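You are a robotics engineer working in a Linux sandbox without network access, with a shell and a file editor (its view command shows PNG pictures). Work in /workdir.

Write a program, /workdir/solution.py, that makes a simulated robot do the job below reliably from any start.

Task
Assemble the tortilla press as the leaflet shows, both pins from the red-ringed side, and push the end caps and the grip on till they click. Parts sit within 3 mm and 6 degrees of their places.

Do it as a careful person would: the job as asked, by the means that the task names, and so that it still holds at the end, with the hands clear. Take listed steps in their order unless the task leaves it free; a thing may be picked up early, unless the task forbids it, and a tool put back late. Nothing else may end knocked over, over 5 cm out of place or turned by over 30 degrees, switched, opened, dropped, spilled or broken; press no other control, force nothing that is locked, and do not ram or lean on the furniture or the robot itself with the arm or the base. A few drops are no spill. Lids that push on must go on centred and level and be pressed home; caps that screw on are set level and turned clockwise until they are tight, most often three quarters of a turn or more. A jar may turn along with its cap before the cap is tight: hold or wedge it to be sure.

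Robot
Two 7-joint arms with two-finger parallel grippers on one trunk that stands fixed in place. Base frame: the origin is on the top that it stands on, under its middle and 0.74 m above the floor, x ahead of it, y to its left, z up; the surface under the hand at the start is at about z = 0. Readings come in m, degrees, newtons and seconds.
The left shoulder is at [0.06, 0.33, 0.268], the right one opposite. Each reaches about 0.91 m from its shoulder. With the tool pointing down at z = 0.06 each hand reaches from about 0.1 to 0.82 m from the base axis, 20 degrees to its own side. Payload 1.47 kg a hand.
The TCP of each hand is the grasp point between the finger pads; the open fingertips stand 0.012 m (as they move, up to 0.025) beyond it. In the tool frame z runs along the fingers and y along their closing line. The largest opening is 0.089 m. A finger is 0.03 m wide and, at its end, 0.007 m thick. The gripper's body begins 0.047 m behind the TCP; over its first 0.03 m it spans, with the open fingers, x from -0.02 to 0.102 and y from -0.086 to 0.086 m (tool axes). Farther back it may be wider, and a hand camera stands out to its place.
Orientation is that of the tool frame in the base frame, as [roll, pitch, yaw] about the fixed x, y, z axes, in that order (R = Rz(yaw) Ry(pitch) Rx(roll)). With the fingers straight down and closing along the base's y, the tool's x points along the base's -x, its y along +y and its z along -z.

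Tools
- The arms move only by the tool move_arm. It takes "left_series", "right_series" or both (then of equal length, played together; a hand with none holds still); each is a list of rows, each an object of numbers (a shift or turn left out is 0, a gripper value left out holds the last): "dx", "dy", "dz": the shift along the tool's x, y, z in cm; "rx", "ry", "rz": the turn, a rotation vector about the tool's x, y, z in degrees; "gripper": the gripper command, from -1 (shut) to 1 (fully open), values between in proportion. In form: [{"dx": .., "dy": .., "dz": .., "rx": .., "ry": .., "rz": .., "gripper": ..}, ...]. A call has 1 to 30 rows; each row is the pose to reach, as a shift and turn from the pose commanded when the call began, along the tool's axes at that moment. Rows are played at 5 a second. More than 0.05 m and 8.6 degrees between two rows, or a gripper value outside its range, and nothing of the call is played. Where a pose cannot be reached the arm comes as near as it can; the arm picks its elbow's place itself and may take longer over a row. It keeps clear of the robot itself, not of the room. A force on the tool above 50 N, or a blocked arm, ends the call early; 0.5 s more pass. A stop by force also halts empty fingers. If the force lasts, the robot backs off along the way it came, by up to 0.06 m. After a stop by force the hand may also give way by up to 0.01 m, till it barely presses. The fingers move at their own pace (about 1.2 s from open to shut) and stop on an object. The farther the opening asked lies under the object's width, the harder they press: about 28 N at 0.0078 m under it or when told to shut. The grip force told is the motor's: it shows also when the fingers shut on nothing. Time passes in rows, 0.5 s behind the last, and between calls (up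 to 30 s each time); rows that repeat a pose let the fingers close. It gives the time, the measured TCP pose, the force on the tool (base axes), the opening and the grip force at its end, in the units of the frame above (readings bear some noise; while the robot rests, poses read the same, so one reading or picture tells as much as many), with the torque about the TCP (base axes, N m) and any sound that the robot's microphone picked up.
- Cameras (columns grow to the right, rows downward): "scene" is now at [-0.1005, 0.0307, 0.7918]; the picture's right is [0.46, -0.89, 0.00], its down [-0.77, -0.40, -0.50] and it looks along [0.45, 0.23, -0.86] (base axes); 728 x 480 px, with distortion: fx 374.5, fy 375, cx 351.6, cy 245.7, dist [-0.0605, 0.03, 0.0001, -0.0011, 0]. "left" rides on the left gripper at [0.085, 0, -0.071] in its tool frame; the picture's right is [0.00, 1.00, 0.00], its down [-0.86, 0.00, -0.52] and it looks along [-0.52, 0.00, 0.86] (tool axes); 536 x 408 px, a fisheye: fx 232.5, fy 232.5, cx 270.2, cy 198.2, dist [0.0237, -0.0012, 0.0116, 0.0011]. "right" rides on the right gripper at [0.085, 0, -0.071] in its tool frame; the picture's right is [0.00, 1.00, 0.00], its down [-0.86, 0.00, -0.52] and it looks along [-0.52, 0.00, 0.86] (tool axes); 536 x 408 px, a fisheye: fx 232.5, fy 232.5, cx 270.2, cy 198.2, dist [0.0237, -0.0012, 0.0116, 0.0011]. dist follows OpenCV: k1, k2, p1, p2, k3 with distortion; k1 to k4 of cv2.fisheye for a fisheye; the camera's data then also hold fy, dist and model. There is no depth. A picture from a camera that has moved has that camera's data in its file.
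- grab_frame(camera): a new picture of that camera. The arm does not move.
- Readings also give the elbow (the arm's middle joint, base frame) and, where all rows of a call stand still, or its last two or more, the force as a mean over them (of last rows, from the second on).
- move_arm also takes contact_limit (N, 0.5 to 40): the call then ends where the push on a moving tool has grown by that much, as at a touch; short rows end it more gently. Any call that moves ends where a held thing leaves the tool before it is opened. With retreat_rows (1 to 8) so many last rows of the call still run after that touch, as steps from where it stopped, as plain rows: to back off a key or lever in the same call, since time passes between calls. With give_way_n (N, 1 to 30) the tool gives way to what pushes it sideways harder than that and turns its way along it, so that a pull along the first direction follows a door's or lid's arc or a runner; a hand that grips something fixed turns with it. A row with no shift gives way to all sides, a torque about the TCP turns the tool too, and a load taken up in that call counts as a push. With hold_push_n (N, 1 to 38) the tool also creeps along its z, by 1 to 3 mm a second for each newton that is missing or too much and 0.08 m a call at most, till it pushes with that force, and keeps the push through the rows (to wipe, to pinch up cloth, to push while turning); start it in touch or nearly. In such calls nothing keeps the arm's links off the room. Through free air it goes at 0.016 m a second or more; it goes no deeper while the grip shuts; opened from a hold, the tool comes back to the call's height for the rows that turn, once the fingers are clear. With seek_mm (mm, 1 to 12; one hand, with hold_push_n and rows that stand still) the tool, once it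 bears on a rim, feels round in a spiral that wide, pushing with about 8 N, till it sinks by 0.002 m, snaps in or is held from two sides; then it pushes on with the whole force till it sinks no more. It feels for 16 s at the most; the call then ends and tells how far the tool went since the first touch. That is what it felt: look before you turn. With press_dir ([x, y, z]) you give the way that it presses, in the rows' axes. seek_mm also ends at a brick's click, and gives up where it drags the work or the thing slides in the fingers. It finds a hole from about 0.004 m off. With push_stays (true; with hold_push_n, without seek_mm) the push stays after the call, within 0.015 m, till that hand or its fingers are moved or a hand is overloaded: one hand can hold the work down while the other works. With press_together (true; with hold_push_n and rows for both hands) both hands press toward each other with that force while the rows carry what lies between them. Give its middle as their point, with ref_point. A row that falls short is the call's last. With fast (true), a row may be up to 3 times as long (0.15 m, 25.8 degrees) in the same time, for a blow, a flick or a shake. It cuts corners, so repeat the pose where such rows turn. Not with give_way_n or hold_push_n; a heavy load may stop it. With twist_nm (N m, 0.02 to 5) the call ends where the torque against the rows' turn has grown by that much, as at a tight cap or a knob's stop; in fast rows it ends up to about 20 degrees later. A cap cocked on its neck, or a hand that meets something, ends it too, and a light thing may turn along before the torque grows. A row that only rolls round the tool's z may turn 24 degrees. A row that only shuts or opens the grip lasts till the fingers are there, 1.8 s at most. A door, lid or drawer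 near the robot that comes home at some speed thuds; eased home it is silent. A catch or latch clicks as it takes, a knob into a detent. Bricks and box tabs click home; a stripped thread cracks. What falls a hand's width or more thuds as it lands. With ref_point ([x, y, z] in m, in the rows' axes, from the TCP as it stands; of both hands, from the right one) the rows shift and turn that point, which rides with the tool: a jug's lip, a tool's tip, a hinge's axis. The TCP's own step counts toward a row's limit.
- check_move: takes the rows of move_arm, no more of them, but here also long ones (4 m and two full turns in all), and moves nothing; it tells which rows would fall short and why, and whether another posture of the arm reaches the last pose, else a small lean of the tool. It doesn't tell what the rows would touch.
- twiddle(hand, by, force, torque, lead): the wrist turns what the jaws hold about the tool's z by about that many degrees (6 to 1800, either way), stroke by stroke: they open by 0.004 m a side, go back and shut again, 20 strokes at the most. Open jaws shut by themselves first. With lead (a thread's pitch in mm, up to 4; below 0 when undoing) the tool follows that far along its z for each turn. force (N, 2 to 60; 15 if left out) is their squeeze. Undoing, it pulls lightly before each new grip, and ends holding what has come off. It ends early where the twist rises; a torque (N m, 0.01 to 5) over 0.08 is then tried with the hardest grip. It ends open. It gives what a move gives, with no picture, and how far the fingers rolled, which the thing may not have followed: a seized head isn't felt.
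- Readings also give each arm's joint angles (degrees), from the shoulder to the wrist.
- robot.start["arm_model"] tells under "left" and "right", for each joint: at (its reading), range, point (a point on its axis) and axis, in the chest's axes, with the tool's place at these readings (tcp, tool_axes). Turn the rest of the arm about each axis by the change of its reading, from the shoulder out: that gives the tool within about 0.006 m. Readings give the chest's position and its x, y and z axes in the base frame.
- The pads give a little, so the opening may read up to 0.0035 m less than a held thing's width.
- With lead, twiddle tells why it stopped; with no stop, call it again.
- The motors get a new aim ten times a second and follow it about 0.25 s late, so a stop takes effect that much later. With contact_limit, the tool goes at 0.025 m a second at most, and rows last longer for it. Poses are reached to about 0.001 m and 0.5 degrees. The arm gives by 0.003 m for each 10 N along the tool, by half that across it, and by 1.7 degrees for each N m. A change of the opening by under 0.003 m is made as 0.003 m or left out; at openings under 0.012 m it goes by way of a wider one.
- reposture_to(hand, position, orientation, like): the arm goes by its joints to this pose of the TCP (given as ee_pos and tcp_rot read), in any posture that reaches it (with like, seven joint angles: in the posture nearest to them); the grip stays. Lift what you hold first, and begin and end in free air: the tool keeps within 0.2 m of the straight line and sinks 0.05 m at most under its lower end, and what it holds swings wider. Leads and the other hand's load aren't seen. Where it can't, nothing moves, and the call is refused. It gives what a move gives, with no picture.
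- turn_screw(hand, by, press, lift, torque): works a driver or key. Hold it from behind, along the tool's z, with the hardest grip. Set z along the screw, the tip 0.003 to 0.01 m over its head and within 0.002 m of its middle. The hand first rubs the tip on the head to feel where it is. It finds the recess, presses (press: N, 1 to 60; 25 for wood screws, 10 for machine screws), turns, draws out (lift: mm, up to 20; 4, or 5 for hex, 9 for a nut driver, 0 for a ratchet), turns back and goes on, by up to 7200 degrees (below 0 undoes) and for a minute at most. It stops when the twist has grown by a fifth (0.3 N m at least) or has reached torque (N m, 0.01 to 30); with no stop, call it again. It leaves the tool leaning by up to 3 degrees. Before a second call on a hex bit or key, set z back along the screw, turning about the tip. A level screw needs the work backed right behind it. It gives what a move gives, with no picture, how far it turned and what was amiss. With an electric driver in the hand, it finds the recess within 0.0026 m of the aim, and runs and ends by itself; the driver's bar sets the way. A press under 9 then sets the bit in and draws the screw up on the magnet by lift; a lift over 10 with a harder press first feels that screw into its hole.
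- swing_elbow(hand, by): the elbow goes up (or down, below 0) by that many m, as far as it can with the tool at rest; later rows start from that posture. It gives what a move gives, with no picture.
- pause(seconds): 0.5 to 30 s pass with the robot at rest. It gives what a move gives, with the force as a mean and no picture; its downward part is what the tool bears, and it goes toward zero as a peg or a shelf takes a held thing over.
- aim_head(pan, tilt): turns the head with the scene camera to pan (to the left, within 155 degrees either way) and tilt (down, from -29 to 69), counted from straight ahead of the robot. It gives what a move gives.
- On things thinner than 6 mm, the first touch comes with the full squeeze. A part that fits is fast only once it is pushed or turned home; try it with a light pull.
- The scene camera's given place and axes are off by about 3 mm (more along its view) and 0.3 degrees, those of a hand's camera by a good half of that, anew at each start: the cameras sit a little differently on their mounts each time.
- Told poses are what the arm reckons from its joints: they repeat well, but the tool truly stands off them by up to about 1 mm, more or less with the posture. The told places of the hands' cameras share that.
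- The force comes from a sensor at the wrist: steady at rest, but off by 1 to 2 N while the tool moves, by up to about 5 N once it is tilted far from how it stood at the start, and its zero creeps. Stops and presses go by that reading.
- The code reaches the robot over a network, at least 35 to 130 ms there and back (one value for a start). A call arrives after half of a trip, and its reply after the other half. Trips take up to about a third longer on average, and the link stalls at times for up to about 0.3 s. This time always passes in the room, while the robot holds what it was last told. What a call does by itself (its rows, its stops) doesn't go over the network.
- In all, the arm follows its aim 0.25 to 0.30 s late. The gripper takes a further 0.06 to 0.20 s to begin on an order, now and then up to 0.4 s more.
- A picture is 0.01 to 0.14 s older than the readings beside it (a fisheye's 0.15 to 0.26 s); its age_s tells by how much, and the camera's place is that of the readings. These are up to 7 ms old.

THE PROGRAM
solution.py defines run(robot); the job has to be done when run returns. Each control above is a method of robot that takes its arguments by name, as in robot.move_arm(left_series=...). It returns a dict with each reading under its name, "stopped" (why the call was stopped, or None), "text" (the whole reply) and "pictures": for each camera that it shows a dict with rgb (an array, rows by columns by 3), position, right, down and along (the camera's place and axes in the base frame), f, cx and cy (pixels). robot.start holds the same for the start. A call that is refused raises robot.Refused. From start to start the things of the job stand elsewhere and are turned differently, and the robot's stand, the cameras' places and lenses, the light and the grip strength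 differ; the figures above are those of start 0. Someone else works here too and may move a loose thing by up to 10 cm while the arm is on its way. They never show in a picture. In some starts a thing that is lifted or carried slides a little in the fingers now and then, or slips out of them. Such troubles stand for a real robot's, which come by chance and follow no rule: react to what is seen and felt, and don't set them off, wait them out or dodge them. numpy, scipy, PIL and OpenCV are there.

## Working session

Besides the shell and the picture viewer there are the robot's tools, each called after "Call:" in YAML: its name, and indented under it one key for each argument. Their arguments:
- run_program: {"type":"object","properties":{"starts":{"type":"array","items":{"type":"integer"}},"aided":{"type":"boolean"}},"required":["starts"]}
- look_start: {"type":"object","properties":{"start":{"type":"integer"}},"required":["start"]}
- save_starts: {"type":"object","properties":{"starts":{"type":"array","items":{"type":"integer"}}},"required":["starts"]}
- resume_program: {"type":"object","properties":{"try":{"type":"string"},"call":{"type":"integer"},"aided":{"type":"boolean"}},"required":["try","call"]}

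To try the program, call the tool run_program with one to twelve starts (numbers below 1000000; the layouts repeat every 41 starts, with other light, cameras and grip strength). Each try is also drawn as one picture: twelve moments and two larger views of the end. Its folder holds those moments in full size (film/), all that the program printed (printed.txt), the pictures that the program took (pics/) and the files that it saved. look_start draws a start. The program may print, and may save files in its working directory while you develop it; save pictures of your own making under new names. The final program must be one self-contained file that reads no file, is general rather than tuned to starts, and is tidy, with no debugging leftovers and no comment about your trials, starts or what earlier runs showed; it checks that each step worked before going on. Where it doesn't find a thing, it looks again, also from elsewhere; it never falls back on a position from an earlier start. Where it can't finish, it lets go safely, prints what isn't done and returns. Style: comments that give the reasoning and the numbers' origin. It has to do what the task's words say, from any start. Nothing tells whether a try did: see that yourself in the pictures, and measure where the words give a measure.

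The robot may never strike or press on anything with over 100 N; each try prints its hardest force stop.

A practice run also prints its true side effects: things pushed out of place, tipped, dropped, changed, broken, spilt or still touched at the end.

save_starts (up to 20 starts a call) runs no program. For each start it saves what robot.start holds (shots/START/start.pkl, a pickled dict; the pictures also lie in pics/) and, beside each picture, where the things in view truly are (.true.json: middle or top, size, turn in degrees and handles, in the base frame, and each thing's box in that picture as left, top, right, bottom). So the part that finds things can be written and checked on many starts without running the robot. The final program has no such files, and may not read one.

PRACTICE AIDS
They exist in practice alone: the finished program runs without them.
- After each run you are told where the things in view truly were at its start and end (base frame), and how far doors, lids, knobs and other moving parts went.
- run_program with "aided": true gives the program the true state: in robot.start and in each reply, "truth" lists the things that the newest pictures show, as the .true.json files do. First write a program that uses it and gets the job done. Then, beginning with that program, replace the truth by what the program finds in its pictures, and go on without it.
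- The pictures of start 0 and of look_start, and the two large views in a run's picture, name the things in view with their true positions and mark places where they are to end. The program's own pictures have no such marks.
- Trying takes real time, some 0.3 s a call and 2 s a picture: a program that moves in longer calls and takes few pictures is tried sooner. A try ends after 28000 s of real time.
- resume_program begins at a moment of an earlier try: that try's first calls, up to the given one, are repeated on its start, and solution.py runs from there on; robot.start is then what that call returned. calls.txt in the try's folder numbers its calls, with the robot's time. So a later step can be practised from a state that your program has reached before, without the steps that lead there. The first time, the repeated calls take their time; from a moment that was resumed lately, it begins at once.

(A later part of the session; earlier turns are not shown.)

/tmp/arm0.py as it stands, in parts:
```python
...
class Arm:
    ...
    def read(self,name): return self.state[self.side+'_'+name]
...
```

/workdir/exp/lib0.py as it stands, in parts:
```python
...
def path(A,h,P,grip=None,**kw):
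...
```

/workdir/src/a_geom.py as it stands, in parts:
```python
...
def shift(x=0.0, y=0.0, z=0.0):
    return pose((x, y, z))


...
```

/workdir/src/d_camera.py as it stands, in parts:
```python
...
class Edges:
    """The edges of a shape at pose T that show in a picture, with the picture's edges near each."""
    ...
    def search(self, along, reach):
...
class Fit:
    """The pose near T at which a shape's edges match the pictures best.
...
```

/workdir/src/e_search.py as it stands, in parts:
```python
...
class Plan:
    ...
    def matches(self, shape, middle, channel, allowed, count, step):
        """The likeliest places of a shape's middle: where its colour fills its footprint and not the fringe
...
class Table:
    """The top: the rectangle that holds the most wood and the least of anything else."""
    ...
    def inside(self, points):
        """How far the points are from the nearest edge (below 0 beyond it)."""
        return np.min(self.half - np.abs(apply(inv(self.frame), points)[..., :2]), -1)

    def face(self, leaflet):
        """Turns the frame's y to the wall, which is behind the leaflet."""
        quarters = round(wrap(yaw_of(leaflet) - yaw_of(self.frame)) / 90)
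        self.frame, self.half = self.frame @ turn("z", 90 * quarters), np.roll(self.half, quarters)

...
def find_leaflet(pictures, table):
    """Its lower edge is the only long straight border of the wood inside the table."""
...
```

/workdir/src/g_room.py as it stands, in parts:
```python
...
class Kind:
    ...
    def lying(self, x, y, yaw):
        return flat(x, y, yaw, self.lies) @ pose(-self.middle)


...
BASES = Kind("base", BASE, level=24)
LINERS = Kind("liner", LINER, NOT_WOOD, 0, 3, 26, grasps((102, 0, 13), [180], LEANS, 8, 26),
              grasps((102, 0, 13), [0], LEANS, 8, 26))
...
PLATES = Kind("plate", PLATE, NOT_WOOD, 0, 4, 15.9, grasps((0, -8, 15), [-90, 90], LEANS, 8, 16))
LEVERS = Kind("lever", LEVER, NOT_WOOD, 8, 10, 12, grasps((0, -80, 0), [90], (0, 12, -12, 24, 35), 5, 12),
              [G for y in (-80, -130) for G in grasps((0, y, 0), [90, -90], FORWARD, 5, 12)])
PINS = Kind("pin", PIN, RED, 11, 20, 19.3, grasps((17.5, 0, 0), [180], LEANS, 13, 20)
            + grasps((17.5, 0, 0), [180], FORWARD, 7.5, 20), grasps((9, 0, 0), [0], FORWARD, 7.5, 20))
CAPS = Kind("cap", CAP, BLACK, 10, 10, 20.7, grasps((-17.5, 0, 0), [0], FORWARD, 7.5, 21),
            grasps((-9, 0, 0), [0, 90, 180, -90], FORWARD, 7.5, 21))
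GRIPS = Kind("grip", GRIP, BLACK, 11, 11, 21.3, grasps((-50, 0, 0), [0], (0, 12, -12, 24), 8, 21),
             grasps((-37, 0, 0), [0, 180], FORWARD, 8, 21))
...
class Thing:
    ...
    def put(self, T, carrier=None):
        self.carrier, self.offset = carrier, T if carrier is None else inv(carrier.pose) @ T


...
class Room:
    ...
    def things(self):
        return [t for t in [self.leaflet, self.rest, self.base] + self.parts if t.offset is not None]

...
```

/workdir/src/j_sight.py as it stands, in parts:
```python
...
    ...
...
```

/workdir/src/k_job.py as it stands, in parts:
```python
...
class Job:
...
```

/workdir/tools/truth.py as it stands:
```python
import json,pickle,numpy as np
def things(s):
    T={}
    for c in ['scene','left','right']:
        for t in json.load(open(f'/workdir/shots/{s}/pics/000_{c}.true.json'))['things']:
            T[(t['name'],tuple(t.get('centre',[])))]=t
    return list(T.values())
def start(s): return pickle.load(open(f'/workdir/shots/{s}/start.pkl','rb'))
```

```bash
    def go(self, goal, opening=None, then=()):
        """Through free air to the goal. The other arm steps aside, also for the poses to come."""
        width = self.opening if opening is None else max(opening, self.opening)
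        poses = self.route(goal, width, self.other.gripping)
        if not self.other.gripping:
            self.other.step_aside(Posture(self.side, poses[::2] + [goal] + list(then), width).balls())
        self.travel(poses, opening)

    def travel(self, poses, opening=None):
        if not self.follow(poses, opening):
            raise Mishap(f"the {self.side} hand didn't get where it should")
        # Turning the hand swings the elbow out, where the planning doesn't expect it.
        natural = Posture(self.side, self.pose)
        sunk = natural.elbow[0, 2] - self.reading("elbow")[2]
        if sunk > 0.04 and abs(natural.roll[0]) < 160:
            self.link.call("swing_elbow", hand=self.side, by=float(sunk))

    def step_aside(self, swept):
        if apart(swept, self.posture.balls()).min() > 0.05:
            return
        twist = np.clip(self.posture.roll[0], -90, 90)
        places = np.array([self.unpolar(radius, bearing, z, twist)
                           for radius in (0.26, 0.36) for bearing in range(-135, 136, 15) for z in (0.16, 0.28)])
        free = apart(Posture(self.side, places, self.opening).balls(), swept)
        cost = (self.room.strain(self.side, places, self.opening) + 10 * ramp(free, 0.1)
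                + np.linalg.norm(places[:, :3, 3] - self.pose[:3, 3], axis=1))
        self.travel(self.route(places[cost.argmin()], self.opening, True))
E
cat > src/j_sight.py <<'E'


# ----------------------------------------------------------------------------
# Looking: finding the things, and measuring them again before each use
# ----------------------------------------------------------------------------

GOOD_FIT = 0.35     # share of a thing's edges that must show where they should


class Sight:
    def __init__(self, link, room, arms):
        self.link, self.room, self.arms = link, room, arms
        self.mounts = {side: np.eye(4) for side in arms}
        self.finger_views = {side: [] for side in arms}

    def picture(self, camera, data):
        """A picture with its camera's true place, and with the robot's own body masked out."""
        picture = Picture(data)
        if camera in self.arms:
            self.arms[camera].pose = picture.frame @ inv(CAMERA)
            self.calibrate(self.arms[camera], data)
            picture.frame = picture.frame @ self.mounts[camera]
        for arm in self.arms.values():
            middles, radii = arm.posture.balls()
            first = -6 if arm.side == camera else 0
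            picture.cover_balls(middles[0, first:], radii[first:])
            picture.cover(apply(shift(*SHOULDER[arm.side][:2]), solid.corners) for solid in COLUMN.solids)
            if arm.side == camera:
                picture.cover(apply(arm.pose, piece) for piece in hand_outline(arm.opening))
        picture.cover(solid.corners for solid in POLE.solids)
        return picture

    def calibrate(self, arm, data):
        """The cameras sit up to 3 mm off on their mounts. The open fingers show by how much."""
        views, nominal = self.finger_views[arm.side], pose(CAMERA[:3, 3])
        if arm.opening > OPEN - 0.5 * MM and len(views) < 5:
            views.append(Picture(data, CAMERA))
            seen = Fit(FINGER_EDGES, nominal, views, (2, 2, 2, 0.17, 0.17, 0.17), 16).pose
            self.mounts[arm.side] = inv(CAMERA) @ nominal @ inv(seen) @ CAMERA

    def look(self, camera):
        return self.picture(camera, self.link.call("grab_frame", camera=camera)["pictures"][camera])

    def look_round(self):
        pictures = []
        for pan in (-45, 0, 45):
            self.link.call("aim_head", pan=pan, tilt=60)
            pictures.append(self.look("scene"))
        return pictures

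    def view(self, points, normal, height, sides=None):
        """Takes a free hand to where its camera sees the most of a face at these points, and looks."""
        options, aim = [], points.mean(0) * (1, 1, 0) + height * UP
        offsets = np.linspace(-1, 1, 5) * (0.08 + height)
        poses = np.array([upright(aim + (x, y, 0), yaw) for x in offsets for y in offsets for yaw in range(0, 360, 30)])
        for side in sides or [side for side, arm in self.arms.items() if not arm.gripping]:
            arm, lens = self.arms[side], copy.copy(self.finger_views[side][0])
            lens.cover(hand_outline(OPEN))
            gain = []
            for T in poses:
                lens.frame = T @ CAMERA
                gain.append(np.mean(np.sqrt(lens.density(points, normal)) * lens.shows(lens.project(points), border=40)))
            winding = np.abs(Posture(side, poses).roll - arm.posture.roll[0])
            cost = (self.room.strain(side, poses, OPEN) + winding / 400 - 25 * (height + 0.07) * np.array(gain)
                    + np.linalg.norm(poses[:, :3, 3] - arm.pose[:3, 3], axis=1))
            options += [(c, side, T) for c, T, g in zip(cost, poses, gain) if np.isfinite(c) and g > 0]
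        if not options:
            return None
        _, side, T = min(options, key=lambda option: option[0])
        self.arms[side].go(T, OPEN)
        return self.look(side)

    def fill_in(self, pictures):
        """Adds the hands' views of those stretches of the table that the pictures miss or show too small."""
        room, table = self.room, self.room.table
        screens = [(LEAFLET, room.leaflet.pose)]
        points = Plan([], table.frame, table.half, 0.01).points
        wanted = (room.distance(points, room.parts + [room.base, room.rest]) > 0.03) & (
            apply(inv(room.leaflet.pose), points)[..., 1] < 0)
        wanted &= np.min([np.linalg.norm((points - s)[..., :2], axis=-1) for s in SHOULDER.values()], 0) < 0.75
        for _ in range(5):
            # A cap needs some 6 pixels across to be noticed.
            wanted &= Plan(pictures, table.frame, table.half, 0.01, screens).density < 0.08
            unseen = ndimage.gaussian_filter(wanted.astype(float), 5)
            if not ndimage.binary_erosion(wanted, np.ones((3, 3))).any():
                break
            near = wanted & (np.linalg.norm(points - points.reshape(-1, 3)[unseen.argmax()], axis=-1) < 0.15)
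            pictures = pictures + list(filter(None, [self.view(points[near][::3], UP, 0.2)]))
            wanted &= ~near
        return pictures

    def survey(self):
        room = self.room
        pictures = [self.picture(camera, data) for camera, data in self.link.robot.start["pictures"].items()]
        pictures += self.look_round()
        room.table = Table(pictures)
        room.leaflet.put(find_leaflet(pictures, room.table).pose)
        room.table.face(room.leaflet.pose)
        missing = self.search([room.base] + room.parts, self.fill_in(pictures))
        for thing in missing:
            self.find(thing)
        pins = [part for part in room.parts if part.kind is PINS]
        if gap(pins[0].pose, pins[1].pose)[0] < 0.07:
            room.rest.put(flat(*(pins[0].pose + pins[1].pose)[:2, 3] / 2, yaw_of(pins[0].pose + pins[1].pose)))

    def screens(self, but):
        return [(t.shape, t.pose) for t in self.room.things if t not in but]

    def search(self, things, pictures, around=None):
        """Looks for things all over the table, or within 0.14 m of a point. Gives those not found."""
        room, missing = self.room, list(things)
        frame, half = (room.table.frame, room.table.half) if around is None else (shift(*around[:2]), (0.3, 0.3))
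        # The large things go first, to be masked out for the small ones. The three discs look alike
        # from afar, so each disc goes to the thing whose edges it fits best.
        for kinds in ((BASES, PLATES, LINERS), (LEVERS,), (GRIPS,), (PINS,), (CAPS,)):
            offers, unknown = [], missing + [t for t in room.parts if t.carrier in missing]
            for kind in kinds:
                if any(thing.kind is kind for thing in missing):
                    plan = Plan(pictures, frame @ shift(z=kind.level), half, screens=self.screens(unknown))
                    allowed = room.table.inside(plan.points) > 0.005
                    if around is not None:
                        allowed &= np.linalg.norm((plan.points - around)[..., :2], axis=-1) < 0.14
                    offers += self.offers(kind, plan, allowed, pictures, self.screens(missing))
            taken = []
            for _, kind, T in sorted(offers, key=lambda offer: -offer[0]):
                thing = next((t for t in missing if t.kind is kind), None)
                if thing and all(np.linalg.norm(apply(T, kind.middle) - t.middle) > 0.6 * t.kind.size for t in taken):
                    thing.put(T)
                    thing.inspected = False
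                    missing.remove(thing)
                    taken.append(thing)
        return missing

    @staticmethod
    def offers(kind, plan, allowed, pictures, screens):
        small = kind in (PINS, CAPS)
        for score, x, y, yaws in plan.matches(kind.shape, kind.middle, kind.colour, allowed, 3, 360 if small else 6):
            if score > 0.25:
                poses = [kind.lying(x, y, yaw) for yaw in (range(0, 360, 30) if small else yaws[:3])]
                if kind is PINS:
                    poses = [shift(z=0.0085) @ T for T in poses]
                best = max(pictures, key=lambda p: Edges(p, kind.shape, poses[0], 1, screens).weight.sum())
                fit = max((Fit(kind.shape, T, [best], (6, 6, 0, 0, 0, 10), 8, screens) for T in poses),
                          key=lambda fit: fit.score)
                if fit.score > GOOD_FIT:
                    yield score * fit.score, kind, fit.pose

    def find(self, thing, picture=None):
        """Finds a thing that isn't where it was: nearby first, then anywhere, from all sides."""
        if thing.offset is not None:
            around = thing.middle
            if picture and not self.search([thing], [picture], around):
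                return
            picture = self.view(around + 0.06 * ring("z", (0, 0, 0), 0, 1, 8), UP, 0.2)
            if picture and not self.search([thing], [picture], around):
                return
        if self.search([thing], self.fill_in(self.look_round())):
            raise Mishap(f"the {thing.name} is nowhere to be seen")

    def track(self, thing, picture, tight, loose):
        """Measures a thing again. It is taken to be within `tight` of its last pose, unless it fits clearly
        better within `loose`: one view can't tell all freedoms apart. Tells whether it is there."""
        screens = self.screens([thing])
        fit = Fit(thing.shape, thing.pose, [picture], tight, 6, screens)
        far = Fit(thing.shape, thing.pose, [picture], loose, 16, screens)
        fit = far if far.score > fit.score + 0.05 else fit
        if fit.score > GOOD_FIT and fit.count > 10:
            thing.put(fit.pose, thing.carrier)
            return True
        return False

    def hole(self, part, picture, T):
        """How much darker the middle of the end face at T is than its rim; None if it doesn't show."""
        inner, outer = (apply(T, np.vstack([ring("x", (0, 0, 0), 0, r, 12) for r in radii]) * MM)
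                        for radii in ((1, 2.5), (7, 8)))
        if T[:3, 0] @ unit(picture.frame[:3, 3] - T[:3, 3]) < 0.35 or not picture.shows(picture.project(outer)).all():
            return None
        inner, outer = (np.median(picture.sample(picture.tones, picture.project(p))[:, 0]) for p in (inner, outer))
        return 1 - (inner + 3) / (outer + 3)

    def inspect(self, part):
        """A close look. Caps and the grip are alike at both ends but for the hole, which is looked for."""
        kind = part.kind
        for _ in range(3):
            picture = self.view(apply(part.pose, part.shape.hull), UP, 0.08)
            before = part.middle
            if picture is None or self.search([part], [picture], before):
                self.find(part)
            elif np.linalg.norm(part.middle - before) < 0.03:
                break
        if kind in (CAPS, GRIPS):
            flip, darkness = pose(kind.middle) @ turn("z", 180) @ pose(-kind.middle), {}
            for end in (0, 1):
                for T, face in ((part.pose, end), (part.pose @ flip, 1 - end)):
                    darkness.setdefault(face, None)
            ends = [part.pose, part.pose @ flip]
            darkness = [self.hole(part, picture, T) for T in ends]
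            for k, T in enumerate(ends):
                if darkness[k] is None and max(d or 0 for d in darkness) < 0.3:
                    picture = self.view(T[None, :3, 3], T[:3, 0], 0.07)
                    if picture:
                        ends[k] = Fit(part.shape, T, [picture], (2, 2, 0, 0, 0, 4), 8, self.screens([part])).pose
                        darkness[k] = self.hole(part, picture, ends[k])
            part.put(ends[int(np.argmax([0.15 if d is None else d for d in darkness]))])
        part.inspected = True
E
python3 - <<'E'
s=open('/workdir/src/j_sight.py').read()
s=s.replace('''            flip, darkness = pose(kind.middle) @ turn("z", 180) @ pose(-kind.middle), {}
            for end in (0, 1):
                for T, face in ((part.pose, end), (part.pose @ flip, 1 - end)):
                    darkness.setdefault(face, None)
            ends = [part.pose, part.pose @ flip]
''','''            ends = [part.pose, part.pose @ pose(2 * kind.middle) @ turn("z", 180)]
''')
open('/workdir/src/j_sight.py','w').write(s)
s=open('/workdir/src/a_geom.py').read()
s=s.replace('import functools','import copy\nimport functools')
open('/workdir/src/a_geom.py','w').write(s)
s=open('/workdir/src/e_search.py').read()
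s=s.replace("        self.seen = weights > 0\n","        self.seen, self.density = weights > 0, np.cbrt(weights)\n")
open('/workdir/src/e_search.py','w').write(s)
s=open('/workdir/src/g_room.py').read()
s=s.replace('''(1, 1, 0)

    def lying''','''(1, 1, 0)
        self.size = np.ptp(shown, axis=0)[:2].min()

    def lying''')
open('/workdir/src/g_room.py','w').write(s)
E
cat > src/k_job.py <<'E'


# ----------------------------------------------------------------------------
# The job
# ----------------------------------------------------------------------------

class Job:
    def __init__(self, robot):
        self.link, self.room = Link(robot), Room()
        self.arms = {side: Arm(self.link, self.room, side) for side in SHOULDER}
        for side, arm in self.arms.items():
            arm.other = self.arms[OTHER[side]]
        self.sight, self.planner = Sight(self.link, self.room, self.arms), Planner(self.room)

    def pick(self, arm, part, G):
        """Grips the part and lifts it. Gives False, with nothing touched, if it lies otherwise than planned."""
        kind, planned = part.kind, part.pose
        for _ in range(3):
            before = part.pose
            arm.go(pose(HOVER) @ part.pose @ G, kind.opening, [part.pose @ G])
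            picture = self.sight.look(arm.side)
            if not self.sight.track(part, picture, (3, 3, 0, 0, 0, 4), (8, 8, 0, 0, 0, 10)):
                self.sight.find(part, picture)
                return False
            if np.any(np.greater(gap(planned, part.pose), (0.015, 15))):
                return False
            if np.all(np.less(gap(before, part.pose), (0.004, 4))):
                break
        goal = part.pose @ G
        above = pose(0.7 * HOVER) @ goal
        if not arm.follow(steps(arm.pose, above, 0.01) + steps(above, goal, 0.01) + [goal], contact_limit=6):
            raise Mishap(f"the fingers met something on their way down to the {part.name}")
        if abs(arm.grip() - kind.width) > 4 * MM:
            part.inspected = False
            raise Mishap(f"the fingers didn't close on the {part.name}")
        arm.load = part
        part.put(part.pose, arm)
        arm.lift(0.045)
        return True

    def lay(self, arm, place):
        """Lays what the hand holds on the table."""
        part = arm.load
        arm.go(pose(HOVER) @ place @ inv(part.offset))
        self.measure_load(arm, self.sight.look(arm.side))
        self.lower(arm, place, 0.004)
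        arm.release(part.kind.opening)
        part.put(place)
        arm.lift(0.05)

    def lower(self, arm, place, beyond):
        """Lowers the load till its weight is off the hand and it presses with some 3 N."""
        goal = place @ inv(arm.load.offset)
        near, below = pose(0.006 * UP) @ goal, pose(-beyond * UP) @ goal
        arm.follow(steps(arm.pose, near, 0.005) + steps(near, below, 0.002),
                   contact_limit=7 if arm.load.kind is PLATES else 4)
        return arm.load.pose[2, 3] - place[2, 3]

    def fetch(self, part, seat):
        """Gets the part into a hand that can bring it to its seat."""
        for _ in range(6):
            if part.kind in (LEVERS, PINS, CAPS, GRIPS) and not part.inspected:
                self.sight.inspect(part)
            ways, holds = self.planner.direct(part, seat), self.planner.holds(part)
            if not ways or ways[0][0] > 2:
                aside = self.planner.lay_aside(part, seat, holds[:8]) if holds else None
                if aside and (not ways or aside[0] + (3 if part.kind is PINS else 1) < ways[0][0]):
                    _, side, G, place = aside
                    if self.pick(self.arms[side], part, G):
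                        self.lay(self.arms[side], place)
                    continue
            if not ways:
                raise Mishap(f"no hand can take the {part.name} to its place")
            _, side, G = ways[0]
            if self.pick(self.arms[side], part, G):
                return self.arms[side]
        raise Mishap(f"the {part.name} couldn't be taken up")

    def measure_load(self, arm, picture):
        """The jaws centre a part and square it, but between them it may slide and tip."""
        tight, loose = np.array([0.7, 0.3, 0.3, 0, 0.7, 0.7]), np.array([5, 0.5, 3, 0, 6, 1.5])
        if arm.load.kind in (PLATES, LEVERS):
            tight, loose = tight[[1, 0, 2, 4, 3, 5]], loose[[1, 0, 2, 4, 3, 5]]
        if not self.sight.track(arm.load, picture, tight, loose):
            raise Mishap(f"the {arm.load.name} doesn't sit in the fingers as it should")

    def measure_base(self, picture):
        return self.sight.track(self.room.base, picture, (1.5, 1.5, 0.5, 0, 0, 0.5), (8, 8, 0.5, 0, 0, 4))

    def present(self, arm, seat):
        """Brings the load to the stand-off before its seat, measuring both in the same picture."""
        part, base = arm.load, self.room.base
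        way = seat.way(base.pose) @ inv(part.offset)
        arm.go(way[0], then=way[1:])
        if not arm.line(way[1], 0.008, contact_limit=5):
            raise Mishap(f"the {part.name} met something on its way down")
        self.align(arm, seat)

    def align(self, arm, seat):
        part, base = arm.load, self.room.base
        for _ in range(3):
            picture = self.sight.look(arm.side)
            self.measure_load(arm, picture)
            if not self.measure_base(picture):
                raise Mishap("the base isn't where it was")
            goal = seat.way(base.pose)[1] @ inv(part.offset)
            distance, angle = gap(arm.pose, goal)
            if not arm.line(goal, 0.004, contact_limit=5):
                raise Mishap(f"the {part.name} met something before its place")
            if distance < 0.003 and angle < 2:
                break

    def let_go(self, arm, seat):
        """Leaves the load on the press and looks from above where it stays."""
        part, base = arm.load, self.room.base
        arm.release(part.kind.opening)
        part.put(base.pose @ seat.pose, base)
        arm.lift(0.045)
        picture = self.sight.look(arm.side)
        self.measure_base(picture)
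        self.sight.track(part, picture, (1.5, 1.5, 0.5, 0, 0, 1), (6, 6, 1, 0, 0, 5))
        return inv(seat.pose) @ part.offset

    def lay_in(self, part, seat):
        """Liner, plate and lever are lowered into their seats."""
        arm = self.fetch(part, seat)
        self.present(arm, seat)
        if self.lower(arm, self.room.base.pose @ seat.pose, 0.004) > 0.003:
            raise Mishap(f"the {part.name} stopped above its seat")
        self.let_go(arm, seat)

    def slide(self, arm, seat, force, beyond=0.0):
        """Pushes the load from its stand-off to its seat. Tells by how much it stopped short."""
        place = self.room.base.pose @ seat.pose
        inward = -unit(self.room.base.pose[:3, :3] @ seat.stand_off)
        arm.line(moved(place, beyond * inward) @ inv(arm.load.offset), 0.004, contact_limit=force)
        return (place - arm.load.pose)[:3, 3] @ inward

    def insert_pin(self, pin, seat):
        arm = self.fetch(pin, seat)
        self.present(arm, seat)
        if self.slide(arm, seat, 6) > 0.002:
            raise Mishap("the pin didn't go through")
        self.let_go(arm, seat)

    def put_cap(self, cap, seat):
        arm = self.fetch(cap, seat)
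        self.present(arm, seat)
        if self.slide(arm, seat, 6) > 0.002:
            raise Mishap("the cap didn't go onto the pin")
        self.let_go(arm, seat)

    def easiest(self, tools, opening, sides=SHOULDER):
        options = [(cost + 0.5 * gap(self.arms[side].pose, self.room.base.pose @ G)[0], side, G) for side in sides
                   for cost, G in zip(self.planner.working(side, tools, opening), tools)]
        cost, side, G = min(options, key=lambda option: option[0])
        if not np.isfinite(cost):
            raise Mishap("no hand reaches the press")
        return self.arms[side], G

    def click_cap(self, pin, cap, tools):
        """The cap's catch takes more force than would push the press away, so one hand squeezes
        the pin's head and the cap together."""
        base = self.room.base
        arm, G = self.easiest(tools, OPEN)
        arm.go(pose(0.7 * HOVER) @ base.pose @ G, OPEN, [base.pose @ G])
        picture = self.sight.look(arm.side)
        self.measure_base(picture)
        for part in (pin, cap):
            self.sight.track(part, picture, (1.5, 0.5, 0.3, 0, 0, 0.5), (6, 0.5, 0.3, 0, 0, 2))
        head, end = pin.offset[0, 3] + 0.017, cap.offset[0, 3] - 0.018
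        goal = base.pose @ shift((head + end) / 2) @ G
        above = pose(0.5 * HOVER) @ goal
        if not arm.follow(steps(arm.pose, above, 0.005) + steps(above, goal, 0.005), contact_limit=4):
            raise Mishap("the jaws didn't go over the pin and its cap")
        arm.follow([goal], 0)
        heard = arm.heard
        arm.line(base.pose @ shift(-0.001) @ G, 0.002)
        clicked = "snap" in heard + arm.heard or arm.opening < 0.0824
        arm.release(OPEN)
        arm.lift(0.05)
        if not clicked:
            raise Mishap("the cap didn't click")

    def push_grip(self, grip, lever):
        """The grip clicks at 16 N and the press slides at 9 N, so the other hand holds it by an ear."""
        base, seat = self.room.base, GRIP_SEAT
        arm = self.fetch(grip, seat)
        holder = arm.other
        way = seat.way(base.pose) @ inv(grip.offset)
        G = HOLDS[self.planner.holding(arm.side, way[2]).argmin()]
        self.present(arm, seat)
        holder.go(pose(HOVER) @ base.pose @ G, HOLD_OPENING)
        self.measure_base(self.sight.look(holder.side))
        goal = base.pose @ G
        above = pose(0.7 * HOVER) @ goal
        if not holder.follow(steps(holder.pose, above, 0.01) + steps(above, goal, 0.01), contact_limit=6):
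            raise Mishap("the fingers met something on their way down to the ear")
        holder.grip()
        self.align(arm, seat)
        self.slide(arm, seat, 26, 0.009)
        heard = arm.heard
        arm.line(moved(arm.pose, 0.003 * unit(base.pose[:3, :3] @ seat.stand_off)))
        arm.release(grip.kind.opening)
        grip.put(base.pose @ seat.pose, base)
        holder.release(HOLD_OPENING)
        holder.lift(0.06)
        arm.lift(0.06)
        if "snap" not in heard:
            raise Mishap("the grip didn't click")

    def make_reachable(self):
        for _ in range(3):
            way = self.planner.work_place()
            if way is None:
                return
            side, G, places = way
            arm, base = self.arms[side], self.room.base
            arm.go(pose(1.5 * HOVER) @ base.pose @ G, TOW_OPENING, np.array(places[::3]) @ G)
            self.measure_base(self.sight.look(side))
            goal = base.pose @ G
            above = pose(1.2 * HOVER) @ goal
            if not arm.follow(steps(arm.pose, above, 0.01) + steps(above, goal, 0.01), contact_limit=6):
                raise Mishap("the fingers met something on their way down to the base")
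            arm.grip()
            arm.follow([goal @ inv(G) @ inv(places[0]) @ T @ G for T in places[1:] + places[-1:]])
            base.put(arm.pose @ inv(G))
            arm.release(TOW_OPENING)
            arm.lift(0.075)
            picture = self.sight.look(side)
            if not self.measure_base(picture):
                self.sight.find(base, picture)

    def assemble(self):
        liner, plate, lever, grip, *small = self.room.parts
        self.sight.survey()
        self.lay_in(liner, LINER_SEAT)
        self.lay_in(plate, PLATE_SEAT)
        self.make_reachable()
        for k in (0, 1):
            if k:
                self.lay_in(lever, LEVER_SEAT)
            self.insert_pin(small[k], PIN_SEATS[k])
            self.put_cap(small[2 + k], CAP_SEATS[k])
            self.click_cap(small[k], small[2 + k], SQUEEZES[k])
        self.push_grip(grip, lever)


def run(robot):
    try:
        Job(robot).assemble()
    except Mishap as mishap:
        print("Not done:", mishap)
E
cat > tools/recorder.py <<'E'


# ---- development only ----
import pickle as _pickle, time as _time, traceback as _tb
_LOG, _REC = [], {"truth": None, "n": 0, "t": 0}


class _Recorder:
    def __init__(self, robot):
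        self._robot, self.start, self.Refused = robot, robot.start, robot.Refused
        _LOG.append(("start", {}, robot.start))

    def __getattr__(self, name):
        def call(**kw):
            try:
                reply = getattr(self._robot, name)(**kw)
            except self.Refused as e:
                _LOG.append((name, kw, {"refused": str(e)})); print("   REFUSED", name, e)
                raise
            _LOG.append((name, kw, reply)); _REC["n"] += 1
            _REC["t"] = reply.get("time_s", _REC["t"])
            odd = {k: str(v)[:150] for k, v in reply.items() if v and ("reach" in k or "short" in k or k in ("stopped", "heard"))}
            if name == "move_arm":
                side = "left" if "left_series" in kw else "right"
                if odd or "contact_limit" in kw:
                    print(f"   #{_REC['n']} t={_REC['t']} {side[0]} lim={kw.get('contact_limit')} F={reply[side+'_wrist_force']} w={reply[side+'_opening']}", str(odd).replace("the force on the tool changed by as much as was asked", "TOUCH")[:75 if 'was asked' in str(odd) and 'heard' not in odd else 400] if odd else "")
            elif name == "swing_elbow": print("   swing", kw, reply[kw["hand"] + "_joint angles"])
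            return reply
        return call


def _show(T):
    return "(%.1f %.1f %.1f | %.1f %.1f %.1f)" % (*(T[:3, 3] * 1000), *Rotation.from_matrix(T[:3, :3]).as_euler("xyz", True))


def _trace(cls, name, after=None):
    inner = getattr(cls, name)
    def outer(self, *a, **k):
        label = " ".join(x.name if isinstance(x, Thing) else x.side if isinstance(x, Arm) else "" for x in a).strip()
        if after is None: print(f"#{_REC['n']} t={_REC['t']} {name} {label}")
        r = inner(self, *a, **k)
        if after is not None: after(self, r, *a)
        return r
    setattr(cls, name, outer)


_fits = []
_fit_init = Fit.__init__
def _fit(self, *a, **k):
    _fit_init(self, *a, **k); _fits.append(self); del _fits[:-4]
Fit.__init__ = _fit
_track = Sight.track
def _track2(self, thing, picture, *a, **k):
    T = thing.pose; r = _track(self, thing, picture, *a, **k)
    _LOG.append(("track", {"name": thing.name, "n": _REC["n"], "before": T, "after": thing.pose, "frame": picture.frame, "held": isinstance(thing.carrier, Arm), "screens": [(t.name, t.pose) for t in self.room.things if t is not thing], "blind": np.packbits(picture.blind)}, {}))
    print(f"   #{_REC['n']} track {thing.name}{' held' if isinstance(thing.carrier, Arm) else ''} {r} {_fits[-2].score:.2f}/{_fits[-1].score:.2f} n={_fits[-1].count:.0f} d={_show(inv(T) @ thing.pose)}")
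    return r
Sight.track = _track2
def _searched(self, r, things, *a):
    print(f"   #{_REC['n']} search", "; ".join(t.name + (" MISSING" if t in r else _show(t.pose)) for t in things))
_trace(Sight, "search", _searched)
_trace(Sight, "hole", lambda self, r, *a: print("   hole", r) if r is not None else None)
_trace(Job, "let_go", lambda self, r, *a: print("   left at", _show(r)))
_trace(Job, "lower", lambda self, r, *a: print("   lowered to %.1f" % (r * 1000)))
_trace(Job, "slide", lambda self, r, *a: print("   short by %.1f" % (r * 1000)))
_pick = Job.pick
def _pick2(self, arm, part, G):
    print(f"#{_REC['n']} t={_REC['t']} pick {part.name} {arm.side} lean {np.degrees(np.arccos(-G[2, 2])):.0f} at {_show(part.pose)}")
    return _pick(self, arm, part, G)
Job.pick = _pick2
for _c, _ns in ((Job, "lay present click_cap make_reachable recover"), (Sight, "find inspect")):
    for _n in _ns.split():
        if hasattr(_c, _n): _trace(_c, _n)
_run = run


def run(robot):
    np.set_printoptions(precision=4, suppress=True, linewidth=200)
    t = _time.process_time()
    try:
        _run(_Recorder(robot))
    except Exception:
        _tb.print_exc(file=__import__("sys").stdout)
    finally:
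        print(f"END calls={_REC['n']} t={_REC['t']} cpu={_time.process_time() - t:.0f}")
        for _, _, r in _LOG:
            for d in (r.get("pictures") or {}).values():
                if not isinstance(d["rgb"], bytes): d["rgb"] = cv2.imencode(".png", np.ascontiguousarray(d["rgb"]))[1].tobytes()
        with open("log.pkl", "wb") as f:
            _pickle.dump(_LOG, f)
E
cat > tools/build.py <<'E'
import glob,sys
s=''.join(open(f).read() for f in sorted(glob.glob('/workdir/src/*.py')))
if 'final' not in sys.argv: s+=open('/workdir/tools/recorder.py').read()
open('/workdir/solution.py','w').write(s); compile(s,'solution.py','exec'); print(len(s.splitlines()),'lines')
E
python3 tools/build.py
cat > /tmp/t5.py <<'E'
import sys; sys.path.insert(0,'/workdir/tools')
from offline import *
print(CAMERA)
D=[]
for s in range(41):
    S=truth.start(s)
    for side in('left','right'):
        E=inv(CAMERA)@inv(tool(S,side))@Picture(S['pictures'][side]).frame; D.append(np.r_[E[:3,3]*1000,np.degrees(rotvec(E))])
print(np.mean(D,0),np.std(D,0))
class R: Refused=Exception
for s in map(int,sys.argv[1:]):
    R.start=truth.start(s); J=Job(R); t=time.time(); room=J.room
    P=[J.sight.picture(c,d) for c,d in R.start['pictures'].items()]
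    room.table=Table(P); room.leaflet.put(find_leaflet(P,room.table).pose); room.table.face(room.leaflet.pose)
    miss=J.sight.search([room.base]+room.parts,P)
    tt=truth.things(s); out=[]
    for th in [room.base]+room.parts:
        if th in miss: out.append(th.name+':MISS'); continue
        c=apply(th.pose,(th.shape.low+th.shape.high)/2)[:2]
        cand=[x for x in tt if x['name'].endswith(th.name)]
        if not cand: out.append(th.name+':GHOST'); continue
        x=min(cand,key=lambda x:np.linalg.norm(c-x['centre'][:2])); e=np.linalg.norm(c-x['centre'][:2])*1000
        dy=wrap(yaw_of(th.pose)-(x['yaw'] if th.name!='pin' else [y for y in tt if y['name']=='pin rest'][0]['yaw']))
        if th.name in('cap','grip'): dy=wrap(2*(dy-90*(th.name=='grip')))/2
        out.append(f'{th.name}:{e:.0f}/{dy:.0f}')
    print(s,' '.join(out),f'{time.time()-t:.0f}s',flush=True)
E
(timeout 560 python3 /tmp/t5.py $(seq 0 2 40) > /tmp/o1.txt 2>&1 &) ; timeout 560 python3 /tmp/t5.py $(seq 1 2 40) > /tmp/o2.txt 2>&1; sleep 8; cat /tmp/o1.txt; tail -n +6 /tmp/o2.txt
```

```text
1711 lines
[[ 0.    -0.856 -0.517  0.085]
 [ 1.     0.     0.     0.   ]
 [ 0.    -0.517  0.856 -0.07 ]
 [ 0.     0.     0.     1.   ]]
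[ 0.057  0.006  0.031  0.006  0.006 -0.005] [0.358 0.365 0.279 0.06  0.063 0.055]
0 base:2/-1 liner:3/0 plate:1/0 lever:2/-0 grip:3/-1 pin:3/-1 pin:2/-0 cap:2/-1 cap:755/27 6s
2 base:2/0 liner:2/-0 plate:1/-1 lever:1017/1 grip:2/-0 pin:1/-1 pin:2/1 cap:340/82 cap:369/78 7s
4 base:4/0 liner:4/-0 plate:2/-1 lever:0/-1 grip:1/-1 pin:1/-1 pin:1/0 cap:5/2 cap:5/-8 6s
Traceback (most recent call last):
  File "/tmp/t5.py", line 23, in <module>
    dy=wrap(yaw_of(th.pose)-(x['yaw'] if th.name!='pin' else [y for y in tt if y['name']=='pin rest'][0]['yaw']))
                                                             ~~~~~~~~~~~~~~~~~~~~~~~~~~~~~~~~~~~~~~~~^^^
IndexError: list index out of range
1 base:1/-0 liner:2/-0 plate:3/-0 lever:3/-0 grip:4/0 pin:2/-1 pin:1/-2 cap:0/1 cap:1/-6 7s
3 base:3/-1 liner:2/-1 plate:1/0 lever:1/-1 grip:1/-1 pin:0/-3 pin:1/-5 cap:2/-2 cap:2/-9 8s
5 base:2/0 liner:3/-0 plate:2/0 lever:2/0 grip:4/-2 pin:1/-3 pin:2/-4 cap:1/-0 cap:1/-9 7s
7 base:1/-0 liner:3/0 plate:2/0 lever:1/-1 grip:554/-45 pin:1/-1 pin:2/-0 cap:3/-5 cap:551/-35 5s
Traceback (most recent call last):
  File "/tmp/t5.py", line 23, in <module>
    dy=wrap(yaw_of(th.pose)-(x['yaw'] if th.name!='pin' else [y for y in tt if y['name']=='pin rest'][0]['yaw']))
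                                                             ~~~~~~~~~~~~~~~~~~~~~~~~~~~~~~~~~~~~~~~~^^^
IndexError: list index out of range
```

```bash
cd /workdir; export OMP_NUM_THREADS=1 OPENBLAS_NUM_THREADS=1; wc -l src/*.py | tail -12
cat > /tmp/t6.py <<'E'
import sys; sys.path.insert(0,'/workdir/tools')
from offline import *
class R: Refused=Exception
orig=Sight.offers
rows=[]
def offers(kind,plan,allowed,pictures,screens):
    small = kind in (PINS, CAPS)
    for score, x, y, yaws in plan.matches(kind.shape, kind.middle, kind.colour, allowed, 3, 360 if small else 6):
        if score > 0.15:
            poses = [kind.lying(x, y, yaw) for yaw in (range(0, 360, 30) if small else yaws[:3])]
            if kind is PINS: poses = [shift(z=0.0085) @ T for T in poses]
            best = max(pictures, key=lambda p: Edges(p, kind.shape, poses[0], 1, screens).weight.sum())
            fit = max((Fit(kind.shape, T, [best], (6, 6, 0, 0, 0, 10), 8, screens) for T in poses), key=lambda fit: fit.score)
            d=min([np.hypot(x-t['centre'][0],y-t['centre'][1]) for t in tt if t['name'].endswith(kind.name)]+[9])
            print(s,kind.name,'T' if d<0.045 else 'F','%.2f %.2f %.0f'%(score,fit.score,fit.count),'%.3f %.3f'%(x,y),'in %.3f'%room.table.inside(np.array([x,y,0])))
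            if d<0.045: yield score*fit.score,kind,fit.pose
Sight.offers=staticmethod(offers)
for s in map(int,sys.argv[1:]):
    R.start=truth.start(s); J=Job(R); room=J.room; tt=truth.things(s)
    P=[J.sight.picture(c,d) for c,d in R.start['pictures'].items()]
    room.table=Table(P); room.leaflet.put(find_leaflet(P,room.table).pose); room.table.face(room.leaflet.pose)
    J.sight.search([room.base]+room.parts,P)
E
(timeout 560 python3 /tmp/t6.py $(seq 0 2 40) > /tmp/o1.txt 2>&1 &) ; timeout 560 python3 /tmp/t6.py $(seq 1 2 40) > /tmp/o2.txt 2>&1; sleep 12; cat /tmp/o1.txt /tmp/o2.txt > /tmp/o.txt
python3 - <<'E'
import numpy as np
R=[l.split() for l in open('/tmp/o.txt')]
for k in 'base plate liner lever grip pin cap'.split():
    for tf in 'TF':
        A=np.array([[float(x) for x in r[3:6]] for r in R if r[1]==k and r[2]==tf])
        if len(A): print(k,tf,len(A),'match',np.percentile(A[:,0],[0,10,50,90,100]).round(2),'fit',np.percentile(A[:,1],[0,10,50,90,100]).round(2),'n',np.percentile(A[:,2],[0,50]))
for r in [r for r in R if r[2]=='F' and r[1] in('lever','grip','pin','cap') and float(r[3])*float(r[4])>0.2][:25]: print(*r)
E
```

```text
  104 src/a_geom.py
  114 src/b_solids.py
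   52 src/c_parts.py
  179 src/d_camera.py
  111 src/e_search.py
  114 src/f_body.py
  148 src/g_room.py
  172 src/h_arm.py
  173 src/i_plan.py
  201 src/j_sight.py
  253 src/k_job.py
 1621 total
base T 41 match [0.86 0.89 0.9  0.92 0.94] fit [0.61 0.64 0.72 0.79 0.86] n [167. 275.]
base F 82 match [0.49 0.66 0.73 0.8  0.82] fit [0.13 0.17 0.22 0.3  0.37] n [133. 241.]
plate T 41 match [0.67 0.89 0.96 0.97 0.98] fit [0.79 0.82 0.88 0.93 0.95] n [ 94. 157.]
plate F 82 match [0.54 0.59 0.72 0.89 0.91] fit [0.05 0.27 0.35 0.43 0.6 ] n [106. 172.]
liner T 41 match [0.75 0.9  0.96 0.98 0.98] fit [0.94 0.95 0.98 1.   1.  ] n [ 70. 117.]
liner F 82 match [0.49 0.52 0.66 0.93 0.96] fit [0.3  0.34 0.43 0.59 0.73] n [ 70. 127.]
lever T 71 match [0.61 0.71 0.79 0.87 0.91] fit [0.61 0.71 0.81 0.93 0.98] n [ 71. 111.]
lever F 52 match [0.74 0.76 0.82 0.89 0.91] fit [0.12 0.36 0.47 0.61 0.74] n [63. 99.]
grip T 100 match [0.33 0.41 0.49 0.75 0.87] fit [0.54 0.61 0.7  1.   1.  ] n [21. 33.]
grip F 23 match [0.24 0.29 0.45 0.56 0.58] fit [0.38 0.38 0.44 0.58 0.61] n [17. 28.]
pin T 83 match [0.18 0.69 0.78 0.84 0.88] fit [0.33 0.82 0.95 0.98 1.  ] n [19. 35.]
cap T 68 match [0.37 0.48 0.59 0.7  0.78] fit [0.98 1.   1.   1.   1.  ] n [ 9. 14.]
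cap F 55 match [0.27 0.37 0.5  0.66 0.88] fit [0.15 0.25 0.42 0.73 0.83] n [ 6. 11.]
0 grip F 0.52 0.59 24 0.789 0.036 in 0.018
0 grip F 0.42 0.54 24 0.789 0.000 in 0.018
0 cap F 0.62 0.47 10 0.789 0.066 in 0.018
0 cap F 0.55 0.63 8 0.795 0.519 in 0.012
2 lever F 0.85 0.54 110 0.378 -0.795 in 0.006
2 lever F 0.83 0.54 111 0.402 -0.795 in 0.006
2 lever F 0.83 0.55 110 0.432 -0.795 in 0.006
2 cap F 0.41 0.61 11 0.048 -0.792 in 0.009
8 lever F 0.86 0.50 85 0.675 -0.804 in 0.009
8 lever F 0.85 0.49 89 0.648 -0.804 in 0.009
8 lever F 0.84 0.49 92 0.627 -0.804 in 0.009
8 cap F 0.38 0.55 10 0.780 -0.804 in 0.009
10 lever F 0.85 0.40 109 0.453 -0.393 in 0.006
10 lever F 0.84 0.39 112 0.474 -0.393 in 0.006
10 cap F 0.46 0.46 11 0.681 -0.390 in 0.009
12 grip F 0.42 0.61 18 0.735 -0.819 in 0.006
12 cap F 0.57 0.60 7 0.732 -0.846 in 0.009
14 lever F 0.91 0.48 101 0.363 -0.897 in 0.006
14 lever F 0.90 0.47 98 0.384 -0.897 in 0.006
14 lever F 0.89 0.46 92 0.465 -0.897 in 0.006
14 cap F 0.72 0.73 7 0.783 -0.894 in 0.009
16 lever F 0.78 0.45 95 0.465 -0.591 in 0.006
16 lever F 0.76 0.43 98 0.486 -0.591 in 0.006
16 lever F 0.75 0.42 96 0.507 -0.591 in 0.006
16 grip F 0.44 0.56 17 0.789 -0.393 in 0.006
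```

```bash
cd /workdir; export OMP_NUM_THREADS=1 OPENBLAS_NUM_THREADS=1
python3 - <<'E'
s=open('src/j_sight.py').read()
s=s.replace('''GOOD_FIT = 0.35     # share of a thing's edges that must show where they should
''','''# The share of a thing's edges that must show where they should: to find it, and to know it again.
# Plain parts show nearly all of theirs; on the base, metal often stands against metal.
FOUND = {BASES: 0.45, PLATES: 0.6, LINERS: 0.75, LEVERS: 0.6, GRIPS: 0.75, PINS: 0.6, CAPS: 0.75}
KNOWN = 0.35
''')
s=s.replace("if fit.score > GOOD_FIT:","if fit.score > FOUND[kind]:").replace("fit.score > GOOD_FIT and","fit.score > KNOWN and")
s=s.replace("frame, half = (room.table.frame, room.table.half) if around is None else (shift(*around[:2]), (0.3, 0.3))",
"frame, half = room.table.frame, room.table.half + 0.05\n        if around is not None:\n            frame, half = shift(*around[:2]), (0.3, 0.3)")
s=s.replace("room.table.inside(plan.points) > 0.005","room.table.inside(plan.points) > 0.02")
open('src/j_sight.py','w').write(s)
E
python3 tools/build.py
```

```text
1716 lines
```

Call:
run_program:
  starts: [22]
  aided: true

```text
start 22: the program ran to its end; ended at 40 s after 18 calls; force stops 0; side effects: none; picture: runs/013_start22/film.png
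truly, at the start (base frame, m): tortilla press base middle [0.44, -0.161, 0.036], turned -90.0 degrees; press liner middle [0.426, -0.364, 0.011], turned -177.0 degrees; pressing plate middle [0.431, 0.05, 0.013], turned -99.0 degrees; press lever middle [0.317, 0.195, 0.008], turned -90.0 degrees; press pin middle [0.408, -0.541, 0.02], turned 22.0 degrees; press pin middle [0.463, -0.519, 0.02], turned -158.0 degrees; lever grip middle [0.318, 0.274, 0.011], turned -77.0 degrees; end cap middle [0.295, -0.383, 0.01], turned -113.0 degrees; end cap middle [0.278, -0.453, 0.01], turned -114.0 degrees; pin rest middle [0.433, -0.524, 0.011], turned -68.0 degrees; leaflet middle [0.684, -0.15, 0.133], turned -90.0 degrees
truly, at the end (base frame, m): tortilla press base middle [0.44, -0.161, 0.036], turned -90.0 degrees; press liner middle [0.426, -0.363, 0.011], turned -177.0 degrees; pressing plate middle [0.431, 0.05, 0.013], turned -99.0 degrees; press lever middle [0.317, 0.195, 0.008], turned -90.0 degrees; press pin middle [0.408, -0.541, 0.02], turned 22.0 degrees; press pin middle [0.463, -0.519, 0.02], turned -158.0 degrees; lever grip middle [0.318, 0.274, 0.011], turned -77.0 degrees; end cap middle [0.295, -0.383, 0.01], turned -113.0 degrees; end cap middle [0.278, -0.453, 0.01], turned -114.0 degrees; pin rest middle [0.433, -0.524, 0.011], turned -68.0 degrees; leaflet middle [0.684, -0.15, 0.133], turned -90.0 degrees
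truly, parts that move: stove front left knob turns from 180 (shut) to 0 (open) degrees: 180 at the start, 180 to 180 on the way, 180 at the end
   #12 search base(441.7 -161.8 0.0 | 0.0 0.0 -89.5); liner(442.1 -363.1 0.0 | 0.0 0.0 -177.1); plate(451.3 46.9 0.0 | 0.0 0.0 -99.0); lever(430.5 194.7 8.0 | 0.0 0.0 -90.1); grip(354.6 283.0 11.0 | 0.0 0.0 13.5); pin(414.4 -561.0 19.5 | 0.0 0.0 -67.3); pin(469.7 -538.7 19.5 | 0.0 0.0 -70.3); cap(281.4 -445.2 10.0 | 0.0 0.0 62.7); cap(290.6 -390.7 10.0 | 0.0 0.0 -117.1)
#12 t=21.0 pick liner right lean 0 at (442.1 -363.1 0.0 | 0.0 0.0 -177.1)
   #14 track liner True 0.98/0.98 n=184 d=(-0.7 0.2 0.0 | 0.0 0.0 -0.0)
   #15 t=35.9 r lim=6 F=[0.1, -0.2, 0.2] w=0.0405 
   #18 t=39.5 r lim=None F=[0.3, 0.1, 0.1] w=0.0 {'stopped': 'stopped in row 4 (right hand): the held thing left the tool; the commanded pose is now the measured one'}
Not done: the liner slipped out of the fingers
END calls=18 t=39.5 cpu=9
```

```bash
cd /workdir; cat > tools/log.py <<'E'
import pickle,sys,glob,cv2,numpy as np
def load(run):
    d=glob.glob(f'/workdir/runs/{int(run):03d}_*')[0]
    L=pickle.load(open(d+'/log.pkl','rb'))
    for _,_,r in L:
        for p in (r.get('pictures') or {}).values():
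            if isinstance(p['rgb'],bytes): p['rgb']=cv2.imdecode(np.frombuffer(p['rgb'],np.uint8),1)
    return L
def calls(L): return [x for x in L if x[0] not in('track','note')]
if __name__=='__main__':
    C=calls(load(sys.argv[1]))
    for i in range(int(sys.argv[2]),min(len(C),int(sys.argv[3])+1)):
        n,kw,r=C[i]
        side='left' if 'left_series' in kw or kw.get('hand')=='left' else 'right'
        if n=='move_arm':
            rows=kw[side+'_series']; l=rows[-1]
            print(i,side[0],len(rows),[round(v,2) for v in l.values()],{k:v for k,v in kw.items() if 'series' not in k},'->',r.get(side+'_ee_pos'),r.get(side+'_tcp_rot'),'w',r.get(side+'_opening'),r.get(side+'_grasp_force'),'F',r.get(side+'_wrist_force'),r.get('time_s'),(r.get('stopped') or '')[:60],r.get('heard') or '', r.get(side+'_joint angles') if len(sys.argv)>4 else '')
        else: print(i,n,kw)
E
python3 tools/log.py 13 7 18 j
```

```text
7 r 13 [29.4, -10.07, 8.82, 0.01, -0.04, -0.08, 1.0] {} -> [0.0966, -0.5442, 0.2] [180.0, 0.0, -180.0] w 0.0888 0.1 F [0.3, -0.1, 0.1] 10.4   [-75.0, -54.7, -4.6, 162.8, -3.9, 71.8, 103.6]
8 grab_frame {'camera': 'right'}
9 l 19 [16.35, 41.34, 13.27, -0.01, 0.0, -60.09, 1.0] {} -> [0.299, 0.4247, 0.2001] [-179.9, 0.1, -120.0] w 0.0888 0.1 F [0.3, -0.1, -0.4] 15.2   [-5.9, -44.8, -14.0, 157.5, -10.7, 66.7, -131.7]
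10 grab_frame {'camera': 'left'}
11 r 24 [-56.62, 0.16, -0.01, 0.0, -0.01, -30.07, 1.0] {} -> [0.6633, -0.5414, 0.2] [-180.0, -0.2, -149.9] w 0.0888 0.0 F [0.3, 0.3, -0.1] 21.0   [-32.4, 37.2, 19.9, 71.3, -12.5, 73.7, 137.2]
12 grab_frame {'camera': 'right'}
13 r 22 [19.24, 31.18, 12.1, 0.26, -0.06, -152.94, -0.1] {} -> [0.3391, -0.3691, 0.0791] [180.0, -0.2, 3.0] w 0.0405 0.0 F [0.3, 0.2, 0.1] 32.9   [-34.0, -23.4, 29.9, 165.2, 19.3, 36.8, -24.8]
14 grab_frame {'camera': 'right'}
15 r 7 [0.14, -0.08, 4.9, 0.04, -0.24, -0.1] {'contact_limit': 6} -> [0.3413, -0.3679, 0.0299] [180.0, -0.1, 3.4] w 0.0405 0.1 F [0.1, -0.2, 0.2] 35.9   [-37.3, -10.0, 33.4, 166.4, 14.6, 22.5, -21.3]
16 r 1 [0.0, 0.0, 0.0, 0.0, 0.0, 0.0, -1.0] {} -> [0.3414, -0.368, 0.03] [180.0, -0.1, 3.4] w 0.0261 28.1 F [0.1, -0.1, 0.1] 37.4   [-37.3, -10.1, 33.4, 166.5, 14.6, 22.5, -21.3]
17 r 1 [0.0, 0.0, 0.0, 0.0, 0.0, 0.0] {} -> [0.3414, -0.368, 0.03] [180.0, -0.1, 3.4] w 0.0261 28.0 F [0.2, -0.1, 0.2] 38.2   [-37.3, -10.1, 33.4, 166.5, 14.6, 22.5, -21.3]
18 r 4 [0.0, 0.0, -4.5, 0.0, 0.0, 0.0] {} -> [0.3414, -0.3676, 0.0754] [180.0, -0.2, 3.4] w 0.0 9.5 F [0.3, 0.1, 0.1] 39.5 stopped in row 4 (right hand): the held thing left the tool;  [-35.3, -22.5, 31.7, 165.0, 20.1, 35.9, -25.4]
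```

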